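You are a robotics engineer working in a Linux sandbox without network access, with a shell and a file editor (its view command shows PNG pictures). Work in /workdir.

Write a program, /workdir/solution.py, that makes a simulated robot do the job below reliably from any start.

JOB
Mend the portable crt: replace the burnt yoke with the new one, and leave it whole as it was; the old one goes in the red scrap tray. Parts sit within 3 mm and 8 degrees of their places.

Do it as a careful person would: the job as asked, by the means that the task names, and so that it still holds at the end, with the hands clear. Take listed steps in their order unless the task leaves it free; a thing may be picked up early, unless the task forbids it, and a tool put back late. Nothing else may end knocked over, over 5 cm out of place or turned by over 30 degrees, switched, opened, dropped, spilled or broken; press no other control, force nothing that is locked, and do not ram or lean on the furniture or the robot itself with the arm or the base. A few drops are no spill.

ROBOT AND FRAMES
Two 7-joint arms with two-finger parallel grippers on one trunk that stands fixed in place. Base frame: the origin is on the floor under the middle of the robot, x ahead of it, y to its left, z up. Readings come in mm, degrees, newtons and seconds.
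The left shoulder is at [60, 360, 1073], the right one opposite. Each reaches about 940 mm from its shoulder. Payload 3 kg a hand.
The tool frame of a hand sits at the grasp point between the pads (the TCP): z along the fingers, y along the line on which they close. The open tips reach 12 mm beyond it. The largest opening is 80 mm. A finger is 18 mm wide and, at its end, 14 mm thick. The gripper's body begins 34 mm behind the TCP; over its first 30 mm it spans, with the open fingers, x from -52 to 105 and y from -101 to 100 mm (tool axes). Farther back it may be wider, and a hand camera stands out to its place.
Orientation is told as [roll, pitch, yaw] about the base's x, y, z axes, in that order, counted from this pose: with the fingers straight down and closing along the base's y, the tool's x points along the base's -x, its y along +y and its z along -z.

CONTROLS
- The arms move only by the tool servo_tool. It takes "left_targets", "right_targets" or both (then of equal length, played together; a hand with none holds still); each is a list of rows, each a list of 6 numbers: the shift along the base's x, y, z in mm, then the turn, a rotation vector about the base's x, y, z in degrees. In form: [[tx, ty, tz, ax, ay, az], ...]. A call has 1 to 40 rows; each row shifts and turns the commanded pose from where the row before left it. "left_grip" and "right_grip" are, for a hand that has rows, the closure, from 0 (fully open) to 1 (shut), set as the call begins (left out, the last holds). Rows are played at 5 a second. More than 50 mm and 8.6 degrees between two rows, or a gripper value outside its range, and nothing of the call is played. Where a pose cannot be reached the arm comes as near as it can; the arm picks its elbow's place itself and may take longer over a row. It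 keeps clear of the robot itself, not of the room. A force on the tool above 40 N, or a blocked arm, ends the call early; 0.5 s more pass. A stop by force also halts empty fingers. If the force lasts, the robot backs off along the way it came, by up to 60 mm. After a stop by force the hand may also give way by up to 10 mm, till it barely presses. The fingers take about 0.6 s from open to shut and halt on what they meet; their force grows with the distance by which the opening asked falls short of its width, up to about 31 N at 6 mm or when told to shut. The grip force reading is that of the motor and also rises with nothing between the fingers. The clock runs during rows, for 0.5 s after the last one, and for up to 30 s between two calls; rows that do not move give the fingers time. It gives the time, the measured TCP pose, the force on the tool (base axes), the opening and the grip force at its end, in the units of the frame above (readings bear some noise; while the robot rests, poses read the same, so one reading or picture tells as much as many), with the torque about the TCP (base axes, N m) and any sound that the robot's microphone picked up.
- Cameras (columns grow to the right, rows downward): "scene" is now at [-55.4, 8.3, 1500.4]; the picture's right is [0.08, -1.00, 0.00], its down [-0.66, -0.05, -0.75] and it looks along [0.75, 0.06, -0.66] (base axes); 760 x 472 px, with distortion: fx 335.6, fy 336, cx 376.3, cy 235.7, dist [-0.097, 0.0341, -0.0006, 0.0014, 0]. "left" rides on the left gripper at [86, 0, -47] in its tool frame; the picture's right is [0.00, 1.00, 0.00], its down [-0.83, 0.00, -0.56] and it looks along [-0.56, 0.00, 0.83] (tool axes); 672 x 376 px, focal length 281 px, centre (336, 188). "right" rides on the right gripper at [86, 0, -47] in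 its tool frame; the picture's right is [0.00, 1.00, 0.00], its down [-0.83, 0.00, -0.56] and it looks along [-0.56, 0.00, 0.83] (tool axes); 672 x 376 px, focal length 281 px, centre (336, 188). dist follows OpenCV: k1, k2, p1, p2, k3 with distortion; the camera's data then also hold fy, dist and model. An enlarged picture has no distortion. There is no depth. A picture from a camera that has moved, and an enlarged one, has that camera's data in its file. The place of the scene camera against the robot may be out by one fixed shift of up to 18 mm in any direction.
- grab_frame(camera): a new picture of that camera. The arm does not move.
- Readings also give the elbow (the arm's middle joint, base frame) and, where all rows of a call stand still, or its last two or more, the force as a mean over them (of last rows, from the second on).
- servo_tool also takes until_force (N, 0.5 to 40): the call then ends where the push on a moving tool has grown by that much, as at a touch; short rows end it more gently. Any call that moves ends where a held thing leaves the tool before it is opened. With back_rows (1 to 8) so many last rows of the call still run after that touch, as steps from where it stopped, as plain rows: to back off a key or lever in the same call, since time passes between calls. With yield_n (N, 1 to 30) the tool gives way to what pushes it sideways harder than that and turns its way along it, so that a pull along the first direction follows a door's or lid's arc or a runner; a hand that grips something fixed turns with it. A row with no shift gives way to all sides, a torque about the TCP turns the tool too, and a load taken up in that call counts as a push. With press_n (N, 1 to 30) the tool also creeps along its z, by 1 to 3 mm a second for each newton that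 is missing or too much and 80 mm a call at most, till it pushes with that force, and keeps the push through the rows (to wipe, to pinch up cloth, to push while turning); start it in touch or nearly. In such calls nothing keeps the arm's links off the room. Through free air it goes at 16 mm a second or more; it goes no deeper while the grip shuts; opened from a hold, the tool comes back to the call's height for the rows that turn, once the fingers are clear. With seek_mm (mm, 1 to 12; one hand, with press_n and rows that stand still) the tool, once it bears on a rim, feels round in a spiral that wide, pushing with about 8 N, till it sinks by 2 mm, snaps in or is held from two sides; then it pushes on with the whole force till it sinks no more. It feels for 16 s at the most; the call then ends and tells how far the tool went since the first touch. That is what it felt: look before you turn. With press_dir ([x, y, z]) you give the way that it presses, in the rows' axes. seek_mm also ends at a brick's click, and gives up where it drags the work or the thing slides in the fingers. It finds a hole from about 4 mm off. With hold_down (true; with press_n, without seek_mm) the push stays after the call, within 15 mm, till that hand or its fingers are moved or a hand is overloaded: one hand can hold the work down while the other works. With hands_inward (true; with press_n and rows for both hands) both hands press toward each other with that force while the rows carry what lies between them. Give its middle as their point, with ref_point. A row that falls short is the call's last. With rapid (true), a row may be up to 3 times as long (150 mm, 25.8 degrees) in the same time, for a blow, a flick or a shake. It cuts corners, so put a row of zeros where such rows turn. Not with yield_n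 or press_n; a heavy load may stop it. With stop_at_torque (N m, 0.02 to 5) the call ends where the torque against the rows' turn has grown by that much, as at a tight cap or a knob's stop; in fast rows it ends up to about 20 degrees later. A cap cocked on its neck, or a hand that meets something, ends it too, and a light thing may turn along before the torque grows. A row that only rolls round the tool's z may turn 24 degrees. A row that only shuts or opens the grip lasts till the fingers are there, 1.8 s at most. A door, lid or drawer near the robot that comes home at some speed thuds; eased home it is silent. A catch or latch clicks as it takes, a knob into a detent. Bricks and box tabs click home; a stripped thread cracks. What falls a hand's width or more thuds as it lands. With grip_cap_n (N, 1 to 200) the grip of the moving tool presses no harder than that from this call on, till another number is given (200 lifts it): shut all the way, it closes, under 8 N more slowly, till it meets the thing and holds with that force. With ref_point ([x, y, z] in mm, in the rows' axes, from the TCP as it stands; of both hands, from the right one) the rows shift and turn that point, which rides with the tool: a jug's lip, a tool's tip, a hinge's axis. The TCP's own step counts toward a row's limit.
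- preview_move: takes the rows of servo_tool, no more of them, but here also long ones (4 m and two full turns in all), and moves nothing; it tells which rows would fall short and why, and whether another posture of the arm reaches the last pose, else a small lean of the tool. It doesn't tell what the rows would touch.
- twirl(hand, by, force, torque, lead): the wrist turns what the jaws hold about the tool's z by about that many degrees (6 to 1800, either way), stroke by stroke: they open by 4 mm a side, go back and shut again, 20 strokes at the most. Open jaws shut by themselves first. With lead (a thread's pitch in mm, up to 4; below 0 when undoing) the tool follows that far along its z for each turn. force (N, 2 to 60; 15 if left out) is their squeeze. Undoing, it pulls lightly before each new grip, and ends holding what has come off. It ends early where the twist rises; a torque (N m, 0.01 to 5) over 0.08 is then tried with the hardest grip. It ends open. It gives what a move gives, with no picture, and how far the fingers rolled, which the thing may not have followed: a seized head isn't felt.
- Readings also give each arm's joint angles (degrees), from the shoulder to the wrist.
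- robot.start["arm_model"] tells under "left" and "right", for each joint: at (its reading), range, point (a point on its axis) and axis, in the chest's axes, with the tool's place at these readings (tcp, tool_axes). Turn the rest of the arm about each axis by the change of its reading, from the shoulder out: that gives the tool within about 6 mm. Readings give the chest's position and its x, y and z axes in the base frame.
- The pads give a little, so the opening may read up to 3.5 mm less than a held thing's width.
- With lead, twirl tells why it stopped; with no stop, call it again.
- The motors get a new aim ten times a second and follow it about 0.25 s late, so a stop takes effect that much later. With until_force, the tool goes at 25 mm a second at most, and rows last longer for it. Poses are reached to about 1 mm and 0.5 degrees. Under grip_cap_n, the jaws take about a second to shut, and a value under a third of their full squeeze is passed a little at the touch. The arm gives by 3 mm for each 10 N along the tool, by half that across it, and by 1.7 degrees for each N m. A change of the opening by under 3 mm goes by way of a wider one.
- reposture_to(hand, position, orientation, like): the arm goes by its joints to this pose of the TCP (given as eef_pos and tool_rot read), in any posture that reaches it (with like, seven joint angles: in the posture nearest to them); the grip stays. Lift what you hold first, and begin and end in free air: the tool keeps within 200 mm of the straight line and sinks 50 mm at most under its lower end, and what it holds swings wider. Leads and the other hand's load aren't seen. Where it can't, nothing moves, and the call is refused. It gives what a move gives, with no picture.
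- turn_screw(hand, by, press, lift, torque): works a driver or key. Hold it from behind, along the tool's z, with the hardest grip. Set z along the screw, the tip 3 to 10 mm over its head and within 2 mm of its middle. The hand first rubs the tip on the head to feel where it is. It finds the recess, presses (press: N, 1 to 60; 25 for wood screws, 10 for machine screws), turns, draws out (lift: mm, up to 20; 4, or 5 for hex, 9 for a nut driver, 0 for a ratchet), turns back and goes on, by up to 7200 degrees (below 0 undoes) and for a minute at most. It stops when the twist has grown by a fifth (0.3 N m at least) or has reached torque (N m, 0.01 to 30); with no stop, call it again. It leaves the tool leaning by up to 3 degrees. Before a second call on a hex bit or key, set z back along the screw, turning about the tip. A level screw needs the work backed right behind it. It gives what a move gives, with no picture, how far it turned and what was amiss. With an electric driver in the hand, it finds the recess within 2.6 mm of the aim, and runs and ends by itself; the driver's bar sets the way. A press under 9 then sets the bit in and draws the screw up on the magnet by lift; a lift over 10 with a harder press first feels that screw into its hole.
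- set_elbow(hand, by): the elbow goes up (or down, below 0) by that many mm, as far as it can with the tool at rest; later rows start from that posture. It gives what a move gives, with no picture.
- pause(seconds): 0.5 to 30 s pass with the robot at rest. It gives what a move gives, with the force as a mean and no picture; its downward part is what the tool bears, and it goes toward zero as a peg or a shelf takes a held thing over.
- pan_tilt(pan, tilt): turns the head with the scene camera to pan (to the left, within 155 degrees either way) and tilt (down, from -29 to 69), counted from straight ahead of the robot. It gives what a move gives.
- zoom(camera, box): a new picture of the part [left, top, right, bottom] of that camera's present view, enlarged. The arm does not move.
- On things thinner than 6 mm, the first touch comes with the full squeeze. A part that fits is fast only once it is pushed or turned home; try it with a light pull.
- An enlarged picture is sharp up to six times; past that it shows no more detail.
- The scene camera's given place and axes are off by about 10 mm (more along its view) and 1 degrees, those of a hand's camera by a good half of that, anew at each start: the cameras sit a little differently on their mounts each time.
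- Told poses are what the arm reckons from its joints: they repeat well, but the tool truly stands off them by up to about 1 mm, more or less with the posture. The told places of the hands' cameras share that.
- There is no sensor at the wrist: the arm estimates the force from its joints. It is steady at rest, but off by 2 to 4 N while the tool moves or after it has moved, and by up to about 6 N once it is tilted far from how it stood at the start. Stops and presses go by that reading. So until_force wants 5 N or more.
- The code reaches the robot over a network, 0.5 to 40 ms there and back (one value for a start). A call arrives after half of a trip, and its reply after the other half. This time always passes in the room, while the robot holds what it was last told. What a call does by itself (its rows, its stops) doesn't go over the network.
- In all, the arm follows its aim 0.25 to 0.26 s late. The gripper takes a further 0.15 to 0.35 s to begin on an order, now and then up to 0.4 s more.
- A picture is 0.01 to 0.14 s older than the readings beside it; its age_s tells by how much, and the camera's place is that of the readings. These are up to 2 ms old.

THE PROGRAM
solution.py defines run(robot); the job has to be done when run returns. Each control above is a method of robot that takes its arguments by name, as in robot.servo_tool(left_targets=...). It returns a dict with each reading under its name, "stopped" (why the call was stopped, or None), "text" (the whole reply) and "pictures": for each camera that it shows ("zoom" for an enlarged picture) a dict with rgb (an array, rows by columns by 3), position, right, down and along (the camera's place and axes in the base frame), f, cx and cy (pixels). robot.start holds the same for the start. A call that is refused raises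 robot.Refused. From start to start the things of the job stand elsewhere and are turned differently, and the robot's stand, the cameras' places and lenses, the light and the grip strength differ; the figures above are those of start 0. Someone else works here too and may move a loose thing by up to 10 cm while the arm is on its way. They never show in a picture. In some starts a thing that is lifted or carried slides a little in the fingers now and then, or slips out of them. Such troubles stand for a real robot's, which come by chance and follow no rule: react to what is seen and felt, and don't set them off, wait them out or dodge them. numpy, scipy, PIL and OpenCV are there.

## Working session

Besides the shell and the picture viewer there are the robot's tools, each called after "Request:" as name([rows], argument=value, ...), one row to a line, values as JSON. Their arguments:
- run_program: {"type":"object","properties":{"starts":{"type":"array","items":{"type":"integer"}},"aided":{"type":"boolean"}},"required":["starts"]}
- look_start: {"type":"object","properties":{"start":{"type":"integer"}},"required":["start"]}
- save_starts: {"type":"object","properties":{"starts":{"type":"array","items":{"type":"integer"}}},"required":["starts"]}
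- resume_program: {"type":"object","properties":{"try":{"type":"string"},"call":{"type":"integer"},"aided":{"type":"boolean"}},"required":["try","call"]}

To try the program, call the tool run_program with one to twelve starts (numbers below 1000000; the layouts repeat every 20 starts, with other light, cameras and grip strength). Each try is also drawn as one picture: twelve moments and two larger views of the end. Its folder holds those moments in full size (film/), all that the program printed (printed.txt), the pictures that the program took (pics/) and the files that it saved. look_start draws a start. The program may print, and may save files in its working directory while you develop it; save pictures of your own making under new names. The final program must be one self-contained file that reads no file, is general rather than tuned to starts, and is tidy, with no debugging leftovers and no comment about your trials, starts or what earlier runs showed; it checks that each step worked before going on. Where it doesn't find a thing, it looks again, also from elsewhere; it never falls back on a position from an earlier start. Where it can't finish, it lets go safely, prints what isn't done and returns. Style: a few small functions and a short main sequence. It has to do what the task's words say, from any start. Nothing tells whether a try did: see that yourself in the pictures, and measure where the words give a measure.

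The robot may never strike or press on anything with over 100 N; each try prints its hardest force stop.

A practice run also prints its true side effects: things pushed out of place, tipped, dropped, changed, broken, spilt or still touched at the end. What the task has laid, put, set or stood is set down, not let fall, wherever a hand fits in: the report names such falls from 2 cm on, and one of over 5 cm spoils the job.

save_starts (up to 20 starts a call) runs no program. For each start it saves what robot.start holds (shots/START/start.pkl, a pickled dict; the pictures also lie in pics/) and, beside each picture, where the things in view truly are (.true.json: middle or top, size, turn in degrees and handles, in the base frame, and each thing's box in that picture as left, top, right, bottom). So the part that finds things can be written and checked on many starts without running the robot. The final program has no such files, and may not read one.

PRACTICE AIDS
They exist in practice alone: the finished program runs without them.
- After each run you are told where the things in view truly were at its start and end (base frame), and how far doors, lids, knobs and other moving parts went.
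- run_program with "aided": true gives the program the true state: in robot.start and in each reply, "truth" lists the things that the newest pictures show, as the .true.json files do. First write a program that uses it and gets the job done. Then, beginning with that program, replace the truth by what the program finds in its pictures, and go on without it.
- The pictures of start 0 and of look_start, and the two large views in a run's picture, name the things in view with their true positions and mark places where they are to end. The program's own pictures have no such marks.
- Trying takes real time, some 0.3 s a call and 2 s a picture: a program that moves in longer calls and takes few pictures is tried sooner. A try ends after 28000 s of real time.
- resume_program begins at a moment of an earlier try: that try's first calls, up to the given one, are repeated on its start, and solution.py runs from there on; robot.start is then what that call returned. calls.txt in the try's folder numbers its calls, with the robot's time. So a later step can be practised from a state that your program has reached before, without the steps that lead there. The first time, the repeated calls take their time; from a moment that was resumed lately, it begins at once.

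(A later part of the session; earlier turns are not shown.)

Request:
run_program(starts=[15,16,17,18,19,7,14,23,24,25,26,33], aided=true)

```text
start 15: the program ran to its end; ended at 1239 s after 544 calls; force stops 0; side effects: none; picture: runs/018_start15/film.png
truly, at the start (base frame, mm): new yoke middle [569.0, 273.0, 773.0], turned -159.0 degrees; yoke wedge middle [557.0, -106.0, 853.0], turned -120.0 degrees; yoke wedge middle [655.0, -50.0, 853.0], turned 0.0 degrees; yoke wedge middle [557.0, 6.0, 853.0], turned 120.0 degrees; yellow magnet ring middle [586.0, -50.0, 927.0], turned -90.0 degrees; purple magnet ring middle [586.0, -50.0, 937.0], turned -90.0 degrees; white magnet ring middle [586.0, -50.0, 947.0], turned -90.0 degrees; neck clamp middle [590.0, -56.0, 917.0], turned -90.0 degrees; socket board middle [590.0, -50.0, 979.0], turned -90.0 degrees; burnt yoke middle [590.0, -50.0, 884.0], turned -90.0 degrees; scrap top [590.0, -344.0, 744.0], turned -74.0 degrees
truly, at the end (base frame, mm): new yoke middle [590.0, -50.0, 884.0], turned -88.0 degrees; yoke wedge middle [558.0, -106.0, 853.0], turned -120.0 degrees; yoke wedge middle [655.0, -49.0, 853.0], turned 1.0 degrees; yoke wedge middle [558.0, 7.0, 853.0], turned 120.0 degrees; yellow magnet ring middle [587.0, -50.0, 927.0], turned -91.0 degrees; purple magnet ring middle [587.0, -50.0, 937.0], turned -90.0 degrees; white magnet ring middle [587.0, -50.0, 947.0], turned -89.0 degrees; neck clamp middle [590.0, -55.0, 917.0], turned -90.0 degrees; socket board middle [590.0, -50.0, 979.0], turned -90.0 degrees; burnt yoke middle [589.0, -344.0, 771.0], turned -128.0 degrees; scrap top [590.0, -344.0, 744.0], turned -74.0 degrees; red scrap tray middle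 [590.0, -344.0, 756.0], turned -74.0 degrees
[77] Trying again: the white ring slipped out of the fingers.
[413] Trying again: the yellow ring slipped out of the fingers.
[542] The yoke is replaced and the tube is whole again.
real 1297 cpu 189

start 16: the program ran to its end; ended at 1214 s after 536 calls; force stops 0; side effects: none; picture: runs/018_start16/film.png
truly, at the start (base frame, mm): new yoke middle [586.0, 312.0, 773.0], turned 82.0 degrees; yoke wedge middle [557.0, -106.0, 853.0], turned -120.0 degrees; yoke wedge middle [655.0, -50.0, 853.0], turned 0.0 degrees; yoke wedge middle [557.0, 6.0, 853.0], turned 120.0 degrees; yellow magnet ring middle [586.0, -50.0, 927.0], turned -90.0 degrees; purple magnet ring middle [586.0, -50.0, 937.0], turned -90.0 degrees; white magnet ring middle [586.0, -50.0, 947.0], turned -90.0 degrees; neck clamp middle [590.0, -56.0, 917.0], turned -90.0 degrees; socket board middle [590.0, -50.0, 979.0], turned -90.0 degrees; burnt yoke middle [590.0, -50.0, 884.0], turned -90.0 degrees; scrap top [622.0, -328.0, 744.0], turned -84.0 degrees; red scrap tray middle [622.0, -328.0, 756.0], turned -84.0 degrees; portable tube middle [590.0, -50.0, 862.0], turned -90.0 degrees
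truly, at the end (base frame, mm): new yoke middle [590.0, -50.0, 884.0], turned -89.0 degrees; yoke wedge middle [557.0, -106.0, 853.0], turned -121.0 degrees; yoke wedge middle [656.0, -49.0, 853.0], turned 3.0 degrees; yoke wedge middle [557.0, 5.0, 853.0], turned 120.0 degrees; yellow magnet ring middle [586.0, -51.0, 927.0], turned -89.0 degrees; purple magnet ring middle [586.0, -51.0, 937.0], turned -89.0 degrees; white magnet ring middle [587.0, -51.0, 947.0], turned -90.0 degrees; neck clamp middle [590.0, -56.0, 917.0], turned -90.0 degrees; socket board middle [590.0, -50.0, 979.0], turned -90.0 degrees; burnt yoke middle [623.0, -331.0, 771.0], turned -133.0 degrees; scrap top [622.0, -328.0, 744.0], turned -84.0 degrees; red scrap tray middle [622.0, -328.0, 756.0], turned -84.0 degrees
[502] Trying again: the socket board slipped out of the fingers.
[534] The yoke is replaced and the tube is whole again.
real 1264 cpu 177

start 17: the program ran to its end; ended at 1154 s after 502 calls; force stops 0; side effects: none; picture: runs/018_start17/film.png
truly, at the start (base frame, mm): new yoke middle [667.0, 230.0, 773.0], turned -138.0 degrees; yoke wedge middle [657.0, -56.0, 853.0], turned -120.0 degrees; yoke wedge middle [755.0, 0.0, 853.0], turned 0.0 degrees; yoke wedge middle [657.0, 56.0, 853.0], turned 120.0 degrees; yellow magnet ring middle [686.0, 0.0, 927.0], turned -90.0 degrees; purple magnet ring middle [686.0, 0.0, 937.0], turned -90.0 degrees; white magnet ring middle [686.0, 0.0, 947.0], turned -90.0 degrees; neck clamp middle [690.0, -6.0, 917.0], turned -90.0 degrees; socket board middle [690.0, 0.0, 979.0], turned -90.0 degrees; burnt yoke middle [690.0, 0.0, 884.0], turned -90.0 degrees; scrap top [765.0, -322.0, 744.0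], turned -113.0 degrees
truly, at the end (base frame, mm): new yoke middle [690.0, 0.0, 884.0], turned -89.0 degrees; yoke wedge middle [657.0, -56.0, 853.0], turned -120.0 degrees; yoke wedge middle [755.0, 1.0, 853.0], turned 1.0 degrees; yoke wedge middle [657.0, 56.0, 853.0], turned 120.0 degrees; yellow magnet ring middle [686.0, -1.0, 927.0], turned -90.0 degrees; purple magnet ring middle [687.0, -1.0, 937.0], turned -89.0 degrees; white magnet ring middle [686.0, 0.0, 947.0], turned -91.0 degrees; neck clamp middle [690.0, -6.0, 917.0], turned -90.0 degrees; socket board middle [690.0, 0.0, 979.0], turned -90.0 degrees; burnt yoke middle [765.0, -324.0, 771.0], turned -127.0 degrees; scrap top [765.0, -322.0, 744.0], turned -113.0 degrees
[500] The yoke is replaced and the tube is whole again.
real 1233 cpu 165

start 18: the program ran to its end; ended at 1158 s after 502 calls; force stops 0; side effects: none; picture: runs/018_start18/film.png
truly, at the start (base frame, mm): new yoke middle [623.0, 255.0, 771.0], turned 117.0 degrees; yoke wedge middle [657.0, -56.0, 853.0], turned -120.0 degrees; yoke wedge middle [755.0, 0.0, 853.0], turned 0.0 degrees; yoke wedge middle [657.0, 56.0, 853.0], turned 120.0 degrees; yellow magnet ring middle [686.0, 0.0, 927.0], turned -90.0 degrees; purple magnet ring middle [686.0, 0.0, 937.0], turned -90.0 degrees; white magnet ring middle [686.0, 0.0, 947.0], turned -90.0 degrees; neck clamp middle [690.0, -6.0, 917.0], turned -90.0 degrees; socket board middle [690.0, 0.0, 979.0], turned -90.0 degrees; burnt yoke middle [690.0, 0.0, 884.0], turned -90.0 degrees; scrap top [672.0, -319.0, 744.0], turned -86.0 degrees
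truly, at the end (base frame, mm): new yoke middle [690.0, 0.0, 884.0], turned -90.0 degrees; yoke wedge middle [657.0, -56.0, 853.0], turned -120.0 degrees; yoke wedge middle [755.0, -1.0, 853.0], turned -1.0 degrees; yoke wedge middle [656.0, 56.0, 853.0], turned 120.0 degrees; yellow magnet ring middle [687.0, -1.0, 927.0], turned -90.0 degrees; purple magnet ring middle [687.0, 0.0, 937.0], turned -91.0 degrees; white magnet ring middle [687.0, 0.0, 947.0], turned -90.0 degrees; neck clamp middle [690.0, -6.0, 917.0], turned -90.0 degrees; socket board middle [690.0, 0.0, 979.0], turned -90.0 degrees; burnt yoke middle [672.0, -320.0, 771.0], turned -126.0 degrees; scrap top [672.0, -319.0, 744.0], turned -86.0 degrees
[500] The yoke is replaced and the tube is whole again.
real 1200 cpu 157

start 19: the program ran to its end; ended at 1178 s after 524 calls; force stops 0; side effects: none; picture: runs/018_start19/film.png
truly, at the start (base frame, mm): new yoke middle [688.0, 292.0, 773.0], turned 161.0 degrees; yoke wedge middle [657.0, -106.0, 853.0], turned -120.0 degrees; yoke wedge middle [755.0, -50.0, 853.0], turned 0.0 degrees; yoke wedge middle [657.0, 6.0, 853.0], turned 120.0 degrees; yellow magnet ring middle [686.0, -50.0, 927.0], turned -90.0 degrees; purple magnet ring middle [686.0, -50.0, 937.0], turned -90.0 degrees; white magnet ring middle [686.0, -50.0, 947.0], turned -90.0 degrees; neck clamp middle [690.0, -56.0, 917.0], turned -90.0 degrees; socket board middle [690.0, -50.0, 979.0], turned -90.0 degrees; burnt yoke middle [690.0, -50.0, 884.0], turned -90.0 degrees; scrap top [736.0, -372.0, 744.0], turned -84.0 degrees; portable tube middle [690.0, -50.0, 862.0], turned -90.0 degrees; yoke board middle [673.0, 223.0, 743.0],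 turned -112.0 degrees
truly, at the end (base frame, mm): new yoke middle [691.0, -50.0, 884.0], turned -89.0 degrees; yoke wedge middle [657.0, -106.0, 853.0], turned -119.0 degrees; yoke wedge middle [756.0, -50.0, 853.0], turned 0.0 degrees; yoke wedge middle [658.0, 7.0, 853.0], turned 119.0 degrees; yellow magnet ring middle [687.0, -50.0, 927.0], turned -90.0 degrees; purple magnet ring middle [687.0, -50.0, 937.0], turned -90.0 degrees; white magnet ring middle [687.0, -50.0, 947.0], turned -90.0 degrees; neck clamp middle [690.0, -55.0, 917.0], turned -90.0 degrees; socket board middle [690.0, -50.0, 979.0], turned -90.0 degrees; burnt yoke middle [735.0, -373.0, 771.0], turned -131.0 degrees; scrap top [736.0, -372.0, 744.0], turned -84.0 degrees
[522] The yoke is replaced and the tube is whole again.
real 1232 cpu 160

start 7: the program ran to its end; ended at 1189 s after 520 calls; force stops 0; side effects: none; picture: runs/018_start7/film.png
truly, at the start (base frame, mm): new yoke middle [657.0, 343.0, 773.0], turned 148.0 degrees; yoke wedge middle [607.0, -6.0, 853.0], turned -120.0 degrees; yoke wedge middle [705.0, 50.0, 853.0], turned 0.0 degrees; yoke wedge middle [607.0, 106.0, 853.0], turned 120.0 degrees; yellow magnet ring middle [636.0, 50.0, 927.0], turned -90.0 degrees; purple magnet ring middle [636.0, 50.0, 937.0], turned -90.0 degrees; white magnet ring middle [636.0, 50.0, 947.0], turned -90.0 degrees; neck clamp middle [640.0, 44.0, 917.0], turned -90.0 degrees; socket board middle [640.0, 50.0, 979.0], turned -90.0 degrees; burnt yoke middle [640.0, 50.0, 884.0], turned -90.0 degrees; scrap top [625.0, -265.0, 744.0], turned -71.0 degrees
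truly, at the end (base frame, mm): new yoke middle [640.0, 50.0, 884.0], turned -90.0 degrees; yoke wedge middle [607.0, -6.0, 853.0], turned -121.0 degrees; yoke wedge middle [705.0, 50.0, 853.0], turned 0.0 degrees; yoke wedge middle [607.0, 107.0, 853.0], turned 120.0 degrees; yellow magnet ring middle [637.0, 50.0, 927.0], turned -91.0 degrees; purple magnet ring middle [636.0, 50.0, 937.0], turned -92.0 degrees; white magnet ring middle [636.0, 50.0, 947.0], turned -90.0 degrees; neck clamp middle [640.0, 44.0, 917.0], turned -90.0 degrees; socket board middle [640.0, 50.0, 979.0], turned -90.0 degrees; burnt yoke middle [624.0, -265.0, 771.0], turned -135.0 degrees; scrap top [625.0, -265.0, 744.0], turned -71.0 degrees
[518] The yoke is replaced and the tube is whole again.
real 1238 cpu 164

start 14: the program ran to its end; ended at 1162 s after 512 calls; force stops 0; side effects: none; picture: runs/018_start14/film.png
truly, at the start (base frame, mm): new yoke middle [700.0, 283.0, 773.0], turned 33.0 degrees; yoke wedge middle [657.0, -6.0, 853.0], turned -120.0 degrees; yoke wedge middle [755.0, 50.0, 853.0], turned 0.0 degrees; yoke wedge middle [657.0, 106.0, 853.0], turned 120.0 degrees; yellow magnet ring middle [686.0, 50.0, 927.0], turned -90.0 degrees; purple magnet ring middle [686.0, 50.0, 937.0], turned -90.0 degrees; white magnet ring middle [686.0, 50.0, 947.0], turned -90.0 degrees; neck clamp middle [690.0, 44.0, 917.0], turned -90.0 degrees; socket board middle [690.0, 50.0, 979.0], turned -90.0 degrees; burnt yoke middle [690.0, 50.0, 884.0], turned -90.0 degrees; scrap top [729.0, -234.0, 744.0], turned -102.0 degrees
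truly, at the end (base frame, mm): new yoke middle [690.0, 50.0, 884.0], turned -89.0 degrees; yoke wedge middle [656.0, -6.0, 853.0], turned -121.0 degrees; yoke wedge middle [755.0, 51.0, 853.0], turned 0.0 degrees; yoke wedge middle [658.0, 106.0, 853.0], turned 120.0 degrees; yellow magnet ring middle [686.0, 50.0, 927.0], turned -90.0 degrees; purple magnet ring middle [687.0, 50.0, 937.0], turned -91.0 degrees; white magnet ring middle [687.0, 50.0, 947.0], turned -90.0 degrees; neck clamp middle [690.0, 44.0, 917.0], turned -90.0 degrees; socket board middle [690.0, 50.0, 979.0], turned -89.0 degrees; burnt yoke middle [727.0, -234.0, 771.0], turned -119.0 degrees; scrap top [729.0, -234.0, 744.0], turned -102.0 degrees
[510] The yoke is replaced and the tube is whole again.
real 1215 cpu 160

start 23: the program ran to its end; ended at 1199 s after 525 calls; force stops 0; side effects: none; picture: runs/018_start23/film.png
truly, at the start (base frame, mm): new yoke middle [609.0, 205.0, 772.0], turned -157.0 degrees; yoke wedge middle [607.0, -106.0, 853.0], turned -120.0 degrees; yoke wedge middle [705.0, -50.0, 853.0], turned 0.0 degrees; yoke wedge middle [607.0, 6.0, 853.0], turned 120.0 degrees; yellow magnet ring middle [636.0, -50.0, 927.0], turned -90.0 degrees; purple magnet ring middle [636.0, -50.0, 937.0], turned -90.0 degrees; white magnet ring middle [636.0, -50.0, 947.0], turned -90.0 degrees; neck clamp middle [640.0, -56.0, 917.0], turned -90.0 degrees; socket board middle [640.0, -50.0, 979.0], turned -90.0 degrees; burnt yoke middle [640.0, -50.0, 884.0], turned -90.0 degrees; scrap top [704.0, -349.0, 744.0], turned -60.0 degrees
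truly, at the end (base frame, mm): new yoke middle [640.0, -50.0, 884.0], turned -90.0 degrees; yoke wedge middle [608.0, -107.0, 853.0], turned -120.0 degrees; yoke wedge middle [706.0, -50.0, 853.0], turned 1.0 degrees; yoke wedge middle [607.0, 6.0, 853.0], turned 120.0 degrees; yellow magnet ring middle [637.0, -50.0, 927.0], turned -90.0 degrees; purple magnet ring middle [637.0, -50.0, 937.0], turned -90.0 degrees; white magnet ring middle [636.0, -51.0, 947.0], turned -90.0 degrees; neck clamp middle [640.0, -56.0, 917.0], turned -89.0 degrees; socket board middle [640.0, -50.0, 979.0], turned -90.0 degrees; burnt yoke middle [704.0, -349.0, 771.0], turned -129.0 degrees; scrap top [704.0, -349.0, 744.0], turned -60.0 degrees
[523] The yoke is replaced and the tube is whole again.
real 1250 cpu 168

start 24: the program ran to its end; ended at 1278 s after 566 calls; force stops 0; side effects: none; picture: runs/018_start24/film.png
truly, at the start (base frame, mm): new yoke middle [617.0, 354.0, 772.0], turned -108.0 degrees; yoke wedge middle [557.0, -56.0, 853.0], turned -120.0 degrees; yoke wedge middle [655.0, 0.0, 853.0], turned 0.0 degrees; yoke wedge middle [557.0, 56.0, 853.0], turned 120.0 degrees; yellow magnet ring middle [586.0, 0.0, 927.0], turned -90.0 degrees; purple magnet ring middle [586.0, 0.0, 937.0], turned -90.0 degrees; white magnet ring middle [586.0, 0.0, 947.0], turned -90.0 degrees; neck clamp middle [590.0, -6.0, 917.0], turned -90.0 degrees; socket board middle [590.0, 0.0, 979.0], turned -90.0 degrees; burnt yoke middle [590.0, 0.0, 884.0], turned -90.0 degrees; scrap top [631.0, -273.0, 744.0], turned -88.0 degrees
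truly, at the end (base frame, mm): new yoke middle [591.0, 0.0, 884.0], turned -90.0 degrees; yoke wedge middle [559.0, -57.0, 853.0], turned -119.0 degrees; yoke wedge middle [655.0, 0.0, 853.0], turned -1.0 degrees; yoke wedge middle [559.0, 57.0, 853.0], turned 119.0 degrees; yellow magnet ring middle [587.0, 0.0, 927.0], turned -90.0 degrees; purple magnet ring middle [587.0, 0.0, 937.0], turned -90.0 degrees; white magnet ring middle [587.0, 0.0, 947.0], turned -90.0 degrees; neck clamp middle [590.0, -6.0, 917.0], turned -90.0 degrees; socket board middle [590.0, 0.0, 979.0], turned -90.0 degrees; burnt yoke middle [630.0, -272.0, 771.0], turned -136.0 degrees; scrap top [631.0, -273.0, 744.0], turned -88.0 degrees; yoke board middle [585.0, 275.0, 743.0], turned -108.0 degrees
[50] Trying again: the socket board slipped out of the fingers.
[564] The yoke is replaced and the tube is whole again.
real 1321 cpu 181

start 25: the program ran to its end; ended at 1145 s after 516 calls; force stops 0; side effects: none; picture: runs/018_start25/film.png
truly, at the start (base frame, mm): new yoke middle [666.0, 283.0, 772.0], turned -13.0 degrees; yoke wedge middle [557.0, -106.0, 853.0], turned -120.0 degrees; yoke wedge middle [655.0, -50.0, 853.0], turned 0.0 degrees; yoke wedge middle [557.0, 6.0, 853.0], turned 120.0 degrees; yellow magnet ring middle [586.0, -50.0, 927.0], turned -90.0 degrees; purple magnet ring middle [586.0, -50.0, 937.0], turned -90.0 degrees; white magnet ring middle [586.0, -50.0, 947.0], turned -90.0 degrees; neck clamp middle [590.0, -56.0, 917.0], turned -90.0 degrees; socket board middle [590.0, -50.0, 979.0], turned -90.0 degrees; burnt yoke middle [590.0, -50.0, 884.0], turned -90.0 degrees; scrap top [613.0, -340.0, 744.0], turned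 -114.0 degrees; yoke board middle [614.0, 216.0, 743.0], turned -96.0 degrees; portable tube middle [590.0, -50.0, 862.0], turned -90.0 degrees
truly, at the end (base frame, mm): new yoke middle [590.0, -50.0, 884.0], turned -89.0 degrees; yoke wedge middle [558.0, -107.0, 853.0], turned -119.0 degrees; yoke wedge middle [655.0, -50.0, 853.0], turned 1.0 degrees; yoke wedge middle [558.0, 7.0, 853.0], turned 120.0 degrees; yellow magnet ring middle [587.0, -50.0, 927.0], turned -90.0 degrees; purple magnet ring middle [587.0, -51.0, 937.0], turned -90.0 degrees; white magnet ring middle [587.0, -50.0, 947.0], turned -90.0 degrees; neck clamp middle [590.0, -56.0, 917.0], turned -90.0 degrees; socket board middle [590.0, -50.0, 979.0], turned -90.0 degrees; burnt yoke middle [611.0, -338.0, 771.0], turned -128.0 degrees; scrap top [613.0, -340.0, 744.0], turned -114.0 degrees; red scrap tray middle [613.0, -340.0, 756.0], turned -114.0 degrees
[514] The yoke is replaced and the tube is whole again.
real 1232 cpu 161

start 26: the program ran to its end; ended at 1206 s after 527 calls; force stops 0; side effects: none; picture: runs/018_start26/film.png
truly, at the start (base frame, mm): new yoke middle [669.0, 410.0, 772.0], turned -119.0 degrees; yoke wedge middle [657.0, -56.0, 853.0], turned -120.0 degrees; yoke wedge middle [755.0, 0.0, 853.0], turned 0.0 degrees; yoke wedge middle [657.0, 56.0, 853.0], turned 120.0 degrees; yellow magnet ring middle [686.0, 0.0, 927.0], turned -90.0 degrees; purple magnet ring middle [686.0, 0.0, 937.0], turned -90.0 degrees; white magnet ring middle [686.0, 0.0, 947.0], turned -90.0 degrees; neck clamp middle [690.0, -6.0, 917.0], turned -90.0 degrees; socket board middle [690.0, 0.0, 979.0], turned -90.0 degrees; burnt yoke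 middle [690.0, 0.0, 884.0], turned -90.0 degrees; scrap top [717.0, -332.0, 744.0], turned -91.0 degrees
truly, at the end (base frame, mm): new yoke middle [691.0, 0.0, 884.0], turned -89.0 degrees; yoke wedge middle [658.0, -57.0, 853.0], turned -120.0 degrees; yoke wedge middle [756.0, 1.0, 853.0], turned 1.0 degrees; yoke wedge middle [659.0, 57.0, 853.0], turned 119.0 degrees; yellow magnet ring middle [687.0, 0.0, 927.0], turned -90.0 degrees; purple magnet ring middle [687.0, 0.0, 937.0], turned -90.0 degrees; white magnet ring middle [686.0, 0.0, 947.0], turned -90.0 degrees; neck clamp middle [690.0, -6.0, 917.0], turned -90.0 degrees; socket board middle [690.0, 0.0, 979.0], turned -90.0 degrees; burnt yoke middle [715.0, -331.0, 771.0], turned -128.0 degrees; scrap top [717.0, -332.0, 744.0], turned -91.0 degrees
[463] Trying again: the white ring slipped out of the fingers.
[525] The yoke is replaced and the tube is whole again.
real 1268 cpu 174

start 33: the program ran to its end; ended at 1068 s after 484 calls; force stops 0; side effects: none; picture: runs/018_start33/film.png
truly, at the start (base frame, mm): new yoke middle [643.0, 190.0, 773.0], turned -56.0 degrees; yoke wedge middle [557.0, -156.0, 853.0], turned -120.0 degrees; yoke wedge middle [655.0, -100.0, 853.0], turned 0.0 degrees; yoke wedge middle [557.0, -44.0, 853.0], turned 120.0 degrees; yellow magnet ring middle [586.0, -100.0, 927.0], turned -90.0 degrees; purple magnet ring middle [586.0, -100.0, 937.0], turned -90.0 degrees; white magnet ring middle [586.0, -100.0, 947.0], turned -90.0 degrees; neck clamp middle [590.0, -106.0, 917.0], turned -90.0 degrees; socket board middle [590.0, -100.0, 979.0], turned -90.0 degrees; burnt yoke middle [590.0, -100.0, 884.0], turned -90.0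 degrees; scrap top [574.0, -409.0, 744.0], turned -102.0 degrees; yoke board middle [600.0, 187.0, 743.0], turned -81.0 degrees; red scrap tray middle [574.0, -409.0, 756.0], turned -102.0 degrees; tube leaflet middle [869.0, 178.0, 873.0], turned -83.0 degrees; portable tube middle [590.0, -100.0, 862.0], turned -90.0 degrees
truly, at the end (base frame, mm): new yoke middle [589.0, -100.0, 884.0], turned -89.0 degrees; yoke wedge middle [558.0, -156.0, 853.0], turned -119.0 degrees; yoke wedge middle [655.0, -100.0, 853.0], turned 0.0 degrees; yoke wedge middle [558.0, -43.0, 853.0], turned 120.0 degrees; yellow magnet ring middle [587.0, -100.0, 927.0], turned -90.0 degrees; purple magnet ring middle [586.0, -100.0, 937.0], turned -89.0 degrees; white magnet ring middle [587.0, -100.0, 947.0], turned -90.0 degrees; neck clamp middle [590.0, -106.0, 917.0], turned -91.0 degrees; socket board middle [590.0, -100.0, 979.0], turned -90.0 degrees; burnt yoke middle [573.0, -408.0, 771.0], turned -135.0 degrees; scrap top [574.0, -409.0, 744.0], turned -102.0 degrees; red scrap tray middle [574.0, -409.0, 756.0], turned -102.0 degrees
[482] The yoke is replaced and the tube is whole again.
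real 1145 cpu 154
```

```bash
cd /workdir; cat build.sh; ./build.sh; wc -l solution.py; sed -n 1,420p solution.py
```

```text
#!/bin/bash
cd /workdir; cat head.txt geo.py vis.py parts.py hand.py bench.py job.py | sed 's/^from .* # BUILD$//' > final.py
cp final.py solution.py; for f in "$@"; do cat $f.py >> solution.py; done
python3 -c "import solution" && wc -l solution.py
1160 solution.py
1160 solution.py
"""Replaces the burnt yoke of a portable CRT.

The socket board, the three magnet rings and the clamp are taken off the neck and set on the table,
the wedges are drawn back, the burnt yoke goes into the scrap tray, and all is put together again
around the new yoke. Things are found by fitting their edges to the pictures of the hands' cameras.
A hand's pose is the frame that its roll, pitch and yaw tell: z away from the fingertips, the camera at -x.
"""
from contextlib import suppress
from dataclasses import dataclass
from functools import lru_cache, partial
from itertools import product
from operator import itemgetter

import cv2
import numpy as np
from numpy.linalg import inv, norm
from scipy.ndimage import maximum_filter1d
from scipy.spatial import ConvexHull
from scipy.spatial.transform import Rotation

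# ---------------------------------------------------------------- poses (4 x 4, mm and degrees)


def pose(x=0.0, y=0.0, z=0.0, yaw=0.0, pitch=0.0, roll=0.0):
    T = np.eye(4)
    T[:3, :3] = Rotation.from_euler("xyz", [roll, pitch, yaw], degrees=True).as_matrix()
    T[:3, 3] = x, y, z
    return T


def moved(T, shift=(0, 0, 0), turn=(0, 0, 0)):
    """T shifted along the base's axes and turned about its own origin."""
    T = T.copy()
    T[:3, :3] = Rotation.from_rotvec(turn, degrees=True).as_matrix() @ T[:3, :3]
    T[:3, 3] += shift
    return T


def raised(T, dz):
    return moved(T, (0, 0, dz))


def at_height(T, z):
    return raised(T, z - T[2, 3])


def apply(T, points):
    return np.asarray(points) @ T[:3, :3].T + T[:3, 3]


def turn_between(A, B):
    return Rotation.from_matrix(B[:3, :3] @ A[:3, :3].T).as_rotvec(degrees=True)


def apart(A, B):
    """Distance and angle between two poses."""
    return norm(A[:3, 3] - B[:3, 3]), norm(turn_between(A, B))


def close_to(A, B, mm, degrees):
    distance, angle = apart(A, B)
    return distance <= mm and angle <= degrees


def yaw_of(T):
    return np.degrees(np.arctan2(T[1, 0], T[0, 0]))


def levelled(T):
    return pose(*T[:3, 3], yaw=yaw_of(T))


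def is_upright(T):
    return T[2, 2] > 0.9


def wrap(angle, middle=0.0):
    return (angle - middle + 180) % 360 - 180 + middle


# ---------------------------------------------------------------- shapes


def box(x0, x1, y0, y1, z0, z1):
    return np.array([(x, y, z) for x in (x0, x1) for y in (y0, y1) for z in (z0, z1)], float)


def drum(radius, z0, z1, top_radius=None):
    sides = int(np.clip(3 * radius, 32, 96))
    angles = np.arange(sides) * 2 * np.pi / sides
    rim = np.c_[np.cos(angles), np.sin(angles), np.zeros(sides)] / np.cos(np.pi / sides)
    return np.r_[rim * radius + (0, 0, z0), rim * (top_radius or radius) + (0, 0, z1)]


def rounded(half_x, half_y, z, power):
    """The outline of a superellipse."""
    cos, sin = np.cos(np.arange(48) * np.pi / 24), np.sin(np.arange(48) * np.pi / 24)
    radius = (abs(cos / half_x) ** power + abs(sin / half_y) ** power) ** (-1 / power)
    return np.c_[radius * cos, radius * sin, np.full(48, z)]


def slab(outline, half_width):
    return np.array([(x, y, z) for x, z in outline for y in (-half_width, half_width)], float)


class Shape:
    """Convex solids with points sampled along their edges, and spots of known colour."""

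    def __init__(self, solids, **spots):
        self.solids = solids
        self.spots = {colour: np.array(points, float) for colour, points in spots.items()}
        self.planes, samples = [], []
        for corners in solids:
            hull = ConvexHull(corners)
            self.planes.append(np.unique(hull.equations.round(6), axis=0))
            for face, others in enumerate(hull.neighbors):
                for k, other in enumerate(others):
                    normals = hull.equations[[face, other], :3]
                    if other > face and normals[0] @ normals[1] < 0.9999:
                        a, b = corners[np.delete(hull.simplices[face], k)]
                        count = int(norm(b - a) / 2 + 0.6)
                        samples += [(a + (b - a) * (i + 0.5) / count, (b - a) / norm(b - a), *normals)
                                    for i in range(count)]
        self.points, self.along, self.face_a, self.face_b = np.swapaxes(samples, 0, 1)
        self.middle = (self.points.min(axis=0) + self.points.max(axis=0)) / 2
        self.radius = norm(self.points - self.middle, axis=1).max() + 1

    def edges_facing(self, eye):
        """Indices of the edge points that are outline or a sharp front edge, seen from the eye."""
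        front_a = np.sum((eye - self.points) * self.face_a, axis=1) > 0
        front_b = np.sum((eye - self.points) * self.face_b, axis=1) > 0
        sharp = np.sum(self.face_a * self.face_b, axis=1) < 0.9
        return np.flatnonzero((front_a != front_b) | front_a & sharp)

    def hides(self, points, eye):
        hidden = np.zeros(len(points), bool)
        depths = (points - eye) @ (self.middle - eye) / norm(points - eye, axis=1)
        if np.all(np.hypot(depths, self.radius) < norm(self.middle - eye)):
            return hidden
        for planes in self.planes:
            outside = points @ planes[:, :3].T + planes[:, 3] + 0.1
            slope = (eye - points) @ planes[:, :3].T + 1e-9
            enters = np.where(slope < 0, -outside / slope, 0).max(axis=1).clip(0)
            leaves = np.where(slope > 0, -outside / slope, 1).min(axis=1).clip(max=1)
            hidden |= enters < leaves
        return hidden

    def distance(self, points):
        """About how far the nearest of the points is from the shape; below 0 inside it."""
        return min((points @ planes[:, :3].T + planes[:, 3]).max(axis=1).min() for planes in self.planes)


def distance_between(shape_a, A, shape_b, B):
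    at_least = norm(apply(A, shape_a.middle) - apply(B, shape_b.middle)) - shape_a.radius - shape_b.radius
    if at_least > 25:
        return at_least
    return min(shape_a.distance(apply(inv(A) @ B, shape_b.points[::3])),
               shape_b.distance(apply(inv(B) @ A, shape_a.points[::3])))


# ---------------------------------------------------------------- seeing

HUES = {"red": (0, 12, 0.45), "green": (130, 50, 0.1), "purple": (290, 45, 0.1),
        "yellow": (52, 18, 0.2), "white": (0, 180, None)}  # hue, its tolerance, least saturation


class View:
    """A picture, its camera's pose, and the known things that hide parts of the scene."""

    def __init__(self, picture, mount=np.eye(4), blockers=()):
        self.focal = np.array([picture["f"], picture.get("fy", picture["f"])])
        self.centre = np.array([picture["cx"], picture["cy"]]) - 0.5
        self.rgb = np.float32(picture["rgb"])
        if "dist" in picture:
            lens = np.array([[self.focal[0], 0, self.centre[0]], [0, self.focal[1], self.centre[1]], [0, 0, 1]])
            self.rgb = cv2.undistort(self.rgb, lens, np.array(picture["dist"], float))
        told = np.eye(4)
        told[:3] = np.transpose([picture[key] for key in ("right", "down", "along", "position")])
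        self.T = told @ mount
        self.eye = self.T[:3, 3]
        self.blockers = list(blockers)
        self.smooth = cv2.GaussianBlur(self.rgb, (0, 0), 1.0)
        self.slopes = [cv2.Sobel(self.smooth, -1, dx, 1 - dx, scale=1 / 8) for dx in (1, 0)]
        self.maps = {}

    def project(self, points):
        local = apply(inv(self.T), points)
        return local[..., :2] / local[..., 2:].clip(1) * self.focal + self.centre

    def ray(self, pixel):
        flat = (np.asarray(pixel) - self.centre) / self.focal
        return flat @ self.T[:3, :2].T + self.T[:3, 2]

    def on_level(self, pixel, z):
        ray = self.ray(pixel)
        return self.eye + ray * (z - self.eye[2]) / ray[..., 2:]

    def mm_per_pixel(self, T):
        return max(1, (T[:3, 3] - self.eye) @ self.T[:3, 2]) / self.focal[0]

    def shows(self, points, shape, T):
        """Which of the points of a shape at T are in the picture and not hidden."""
        points = apply(T, points)
        pixels = self.project(points)
        shown = np.all((pixels > 2) & (pixels < np.array(self.rgb.shape[1::-1]) - 3), axis=1)
        for blocker, place in [(shape, T)] + self.blockers:
            into = inv(place)
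            shown[shown] = ~blocker.hides(apply(into, points[shown]), apply(into, self.eye))
        return shown

    def edges(self, shape, T, every=1):
        """Indices of the shape's edge points that should be in sight."""
        index = shape.edges_facing(apply(inv(T), self.eye))[::every]
        return index[self.shows(shape.points[index], shape, T)]

    def trace(self, shape, T, index):
        """Pixels of these edge points and the directions across their edges."""
        pixels = self.project(apply(T, shape.points[index]))
        along = self.project(apply(T, shape.points[index] + 0.1 * shape.along[index])) - pixels
        return pixels, along[:, ::-1] * (1, -1) / (norm(along, axis=1, keepdims=True) + 1e-12)

    def colour_map(self, colour):
        if colour not in self.maps:
            hue, saturation, value = cv2.split(cv2.cvtColor(self.smooth, cv2.COLOR_RGB2HSV))
            middle, tolerance, least = HUES[colour]
            vivid = saturation > least if least else (saturation < 0.3) & (value > 70)
            self.maps[colour] = np.float32(vivid & (abs(wrap(hue - middle)) <= tolerance) & (value > 15))
        return self.maps[colour]

    def coarse_map(self, kind, shrink):
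        """Evidence for a colour, or for edges in one of eight directions, in a shrunk picture."""
        if (kind, shrink) not in self.maps:
            source = self.colour_map(kind) if kind in HUES else self.rgb
            small = cv2.resize(source, None, fx=1 / shrink, fy=1 / shrink, interpolation=cv2.INTER_AREA)
            if kind not in HUES:
                slopes = [cv2.Sobel(small, -1, dx, 1 - dx, scale=1 / 8) for dx in (1, 0)]
                strength = edge_strength(*slopes, np.cos(kind * np.pi / 8), np.sin(kind * np.pi / 8))
                small = saturate(strength, 1.5 + 0.03 * small.mean(axis=2))
            self.maps[kind, shrink] = cv2.GaussianBlur(small, (0, 0), 0.8)
        return self.maps[kind, shrink]


def saturate(strength, knee):
    return strength ** 2 / (strength ** 2 + knee ** 2)


def edge_strength(slope_u, slope_v, cos, sin):
    across = norm(slope_u * cos + slope_v * sin, axis=-1)
    along = norm(slope_v * cos - slope_u * sin, axis=-1)
    return np.float32((across - 1.5 * along).clip(0) / np.sqrt(3))


def sample(image, pixels):
    pixels = np.float32(pixels)
    return cv2.remap(image, pixels[..., 0], pixels[..., 1], cv2.INTER_LINEAR)


def slide_match(view, shape, T, reach):
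    """Slides the shape's picture by up to reach mm; gives the best score and its pose."""
    shrink = max(1, round(0.6 / view.mm_per_pixel(T)))
    span = int(reach / view.mm_per_pixel(T) / shrink) + 1
    pixels, across = view.trace(shape, T, view.edges(shape, T, 1 + int(shape.radius * view.mm_per_pixel(T) / 30)))
    if len(pixels) < 15:
        return 0, T
    directions = np.round(np.arctan2(across[:, 1], across[:, 0]) * 8 / np.pi).astype(int) % 8
    votes = [(kind, pixel, 1 / (len(pixels) + 10)) for kind, pixel in zip(directions, pixels)]
    for colour, spots in shape.spots.items():
        shown = view.project(apply(T, spots[view.shows(spots, shape, T)]))
        votes += [(colour, pixel, 0.15 / len(shown)) for pixel in shown]
    score = np.zeros((2 * span + 1, 2 * span + 1), np.float32)
    for kind, pixel, weight in votes:
        score += weight * cv2.getRectSubPix(view.coarse_map(kind, shrink), score.shape, (pixel + 0.5) / shrink - 0.5)
    _, best, _, place = cv2.minMaxLoc(score)
    pixel = view.project(T[:3, 3]) + (np.array(place) - span) * shrink
    return best, moved(T, view.on_level(pixel, T[2, 3]) - T[:3, 3])


def nearest_edges(view, pixels, across, width):
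    """For each pixel the offset to the likeliest picture edge across it, and how sure that is."""
    steps = np.arange(-np.ceil(2 * width) - 1, np.ceil(2 * width) + 2)
    lines = pixels[:, None] + steps[:, None] * across[:, None]
    strength = edge_strength(*[sample(slope, lines) for slope in view.slopes], *across.T[:, :, None, None])
    before, here, after = strength[:, :-2], strength[:, 1:-1], strength[:, 2:]
    knee = 1 + 0.015 * sample(view.smooth, lines[:, 1:-1]).mean(axis=2)
    sure = saturate(here, knee) * (here > before) * (here >= after)
    offset = steps[1:-1] + ((after - before) / (4 * here - 2 * before - 2 * after + 1e-6)).clip(-0.5, 0.5)
    best = np.arange(len(pixels)), np.argmax(sure * np.exp(-0.5 * (offset / width) ** 2), axis=1)
    return offset[best], sure[best]


def refine(view, shape, T, slack):
    """Draws the shape's edges onto the picture's. slack is how far T may be out: shifts, then turns.
    Gives the share of the edges that were found, and the pose."""
    start, found = T, 0
    for mm in np.geomspace(max(1.5, np.ptp(shape.points[:, 2]) * np.radians(slack[3])), 0.35, 8):
        width = max(mm / view.mm_per_pixel(T), 0.5 + mm)
        index = view.edges(shape, T)
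        if len(index) < 15:
            return 0, T
        pixels, across = view.trace(shape, T, index)
        offset, sure = nearest_edges(view, pixels, across, width)
        nudged = [view.project(apply(moved(T, d[:3], d[3:]), shape.points[index])) for d in np.eye(6) * 0.01]
        effect = np.sum((nudged - pixels) * across, axis=2).T / 0.01
        gone = np.r_[T[:3, 3] - start[:3, 3], turn_between(start, T)]
        stiff, step = 1 / np.square(slack), np.zeros(6)
        for _ in range(4):
            agree = sure / (1 + ((offset - effect @ step) / width) ** 2) ** 2
            weighed = effect.T * agree / width ** 2
            step = np.linalg.solve(weighed @ effect + np.diag(stiff), weighed @ offset - stiff * gone)
        T, found = moved(T, step[:3], step[3:]), np.mean(sure * (abs(offset - effect @ step) < width))
    return found, T


def colour_share(view, shape, T, colour):
    spots = shape.spots[colour]
    pixels = view.project(apply(T, spots[view.shows(spots, shape, T)]))
    return sample(view.colour_map(colour), pixels[None]).mean() if len(pixels) else 0


def match(view, shape, guesses, reach, slack):
    """The pose near one of the guesses that fits the picture best, with its score."""
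    rough = sorted((slide_match(view, shape, T, reach) for T in guesses), key=lambda hit: -hit[0])
    fine = [refine(view, shape, T, slack) for _, T in rough[:4]]
    return max(fine, key=lambda hit: hit[0] + 0.2 * sum(colour_share(view, shape, hit[1], c) for c in shape.spots))


# ---------------------------------------------------------------- the things
# Each has its origin in the middle of its underside, with x toward its red mark.

TABLE_HEIGHT = 740  # roughly; the tube's measured pose gives the rest
NECK_TOP = 237
SLANT = 48  # a hand that leans so far lets the neck pass in front of its palm
TURNS = (0, 15, -15, 28, -28)


def fingers(gap):
    def section(half_width, inner, outer, z):
        return [(x, gap / 2 + y, z) for x in (-half_width, half_width) for y in (inner, outer)]

    pad = section(6.7, 0, 10.9, -11.1) + section(9, 0, 9.6, 6)
    plate = section(6.7, 10.9, 16, -11.1) + section(9, 9.6, 14.6, 6)
    shank = section(9, 8.5, 15.7, 6) + section(10.4, 16.4, 24.6, 21)
    return [np.array(solid) * (1, side, 1) for solid in (pad, plate, shank) for side in (-1, 1)]


def ring_shape(colour):
    tabs = [apply(pose(yaw=yaw), box(20.6, 31.7, -3.4, 3.4, 4, 5)) for yaw in (-30, 30)]
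    spots = [*drum(18, 8, 8)[:32:8], *(apply(pose(yaw=yaw), (x, y, 5)) for yaw in (-30, 30)
                                       for x, y in ((25, 0), (29, -1.5), (29, 1.5)))]
    return Shape([drum(20.9, 2, 8), drum(15, 8, 9.8), drum(12.7, 9.75, 9.81)] + tabs, **{colour: spots})


HAND_BODY = [slab([(-18, 35), (18, 35), (32, 60), (32, 105), (-32, 105), (-32, 60)], 101),
             box(18, 52, -18, 18, 45, 84), slab([(-68, 28), (-107, 28), (-107, 72), (-68, 72), (-33, 100)], 22),
             box(-48, 48, -48, 48, 105, 170), box(-75, 75, -75, 75, 170, 290)]
WRIST = Shape([box(0, 170, -75, 75, 150, 265)])  # x toward the elbow
YOKE = Shape([drum(53.1, 0, 4), drum(44.9, 4, 45, 25), drum(27.1, 46, 54), drum(12.6, 53.95, 54.01),
              box(27.2, 30.9, -16.3, 16.3, 37, 53.6), box(45, 53, -2, 2, 4, 4.3)],
             red=[(x, 0, 4.3) for x in (47, 49, 51)])
COIL_ENDS = [apply(pose(yaw=side * yaw), slab([(43.5, 9), (33.3, 30), (33.3, 29.95)], 0.02))
             for yaw in (9.2, 71, 109, 170.8) for side in (-1, 1)]
NEW_YOKE = Shape(YOKE.solids + COIL_ENDS, red=YOKE.spots["red"], white=drum(20, 54, 54)[:60:10])
CLAMP = Shape([drum(16.3, 0, 10), drum(12.5, 9.95, 10.01), box(3.4, 4.6, 15.7, 27.2, 0.5, 9.5),
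               box(-4.6, -3.4, 15.7, 27.2, 0.5, 9.5)])
BOARD = Shape([box(-27, 27, -27, 27, 14.4, 16), box(-9.8, 9.8, -12.8, 12.8, 16, 28.3), drum(12.5, 0, 14.4),
               box(23, 27.2, -9.1, 9.1, 16, 16.3)],
              red=[(25, y, 16.3) for y in (-6, 0, 6)], green=box(-12, 12, -23, 23, 16, 16))
WEDGE = Shape([box(-15.7, -10.5, -7, 7, 8.5, 12.5),
               slab([(-10.5, 12.5), (-3.4, 12.5), (17.8, -1.8), (14.2, -17), (-10.5, -10)], 7)])
GLASS = Shape([drum(11.3, 105, 222), drum(6.5, 222, NECK_TOP)])
FUNNEL = Shape([np.r_[rounded(91, 119, 20, 7.8), rounded(92.1, 116.5, 60, 6.7), rounded(89.3, 104.2, 80, 2.25),
                      rounded(85, 93, 88, 2.1), rounded(78, 80, 94.5, 2), rounded(30, 30, 110.5, 2)]])
TUBE = Shape(FUNNEL.solids + [drum(9.1, 33, 34) + (x, y, 0) for x in (-88.5, 88.5) for y in (-113.3, 113.3)]
             + [slab([(55.5, 102.4), (78, 95.6), (78, 95.4)], 2.3), drum(9.7, 222.9, 223.2),
                drum(6.3, 223.2, 230.7), drum(6.3, 230.7, 232.7, 5.1)],
             red=np.linspace((62, 0, 101), (76, 0, 96.6), 4))
TRAY = Shape([box(-86, 86, -86, 86, 0, 32)])
TABLE_END = Shape([box(10, 300, -500, 500, -100, 260)])  # furniture may stand there
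WEDGE_GRIP = pose(3, 0, 18, yaw=180)
WEDGE_DRAWN = pose(8.6, 0, -2.8)  # down the funnel's slope, just clear of the yoke's flange


@dataclass(eq=False)
class Part:
    name: str
    shape: Shape
    seat: np.ndarray  # its pose on the tube
    width: float  # between the pads
    radius: float = 0  # of the room that it takes
    hold: float = 0  # height of the fingertips above its underside
    sides: tuple = TURNS  # from where the hand may come, counted from the mark
    latches: bool = False
    least_score: float = 0.55  # share of its edges that a picture has to show
    colours: tuple = ()  # that it is told by
    T: np.ndarray = None  # where it was last known to be
    lost: bool = False  # whether it fell from there
    dropped: bool = False  # whether it fell since it was last taken

    def grip(self, side, slant=SLANT):
        cos, sin = np.cos(np.radians(slant)), np.sin(np.radians(slant))
        return pose(yaw=side) @ pose(3.9 * sin, 0, self.hold + 12 * cos + 9 * sin, pitch=slant)


def yoke(name, shape, *colours):
    return Part(name, shape, pose(z=117), width=54, radius=54, hold=45, least_score=0.42, colours=colours)


def neck_parts():
    """In the order in which they go on."""
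    rings = [Part(f"{colour} ring", ring_shape(colour), pose(z=z), width=41, radius=33, hold=1.2,
                  sides=TURNS + (-90,), colours=(colour,))
             for colour, z in (("yellow", 182), ("purple", 192), ("white", 202))]
    clamp = Part("clamp", CLAMP, pose(z=172), width=32, radius=28, hold=1.2, latches=True,
                 sides=tuple(turn - 90 for turn in TURNS))
    board = Part("socket board", BOARD, pose(z=224), width=22, radius=39, hold=18, latches=True,
                 sides=(0, -90), colours=("green",))
    return [clamp, *rings, board]


def wedges():
```

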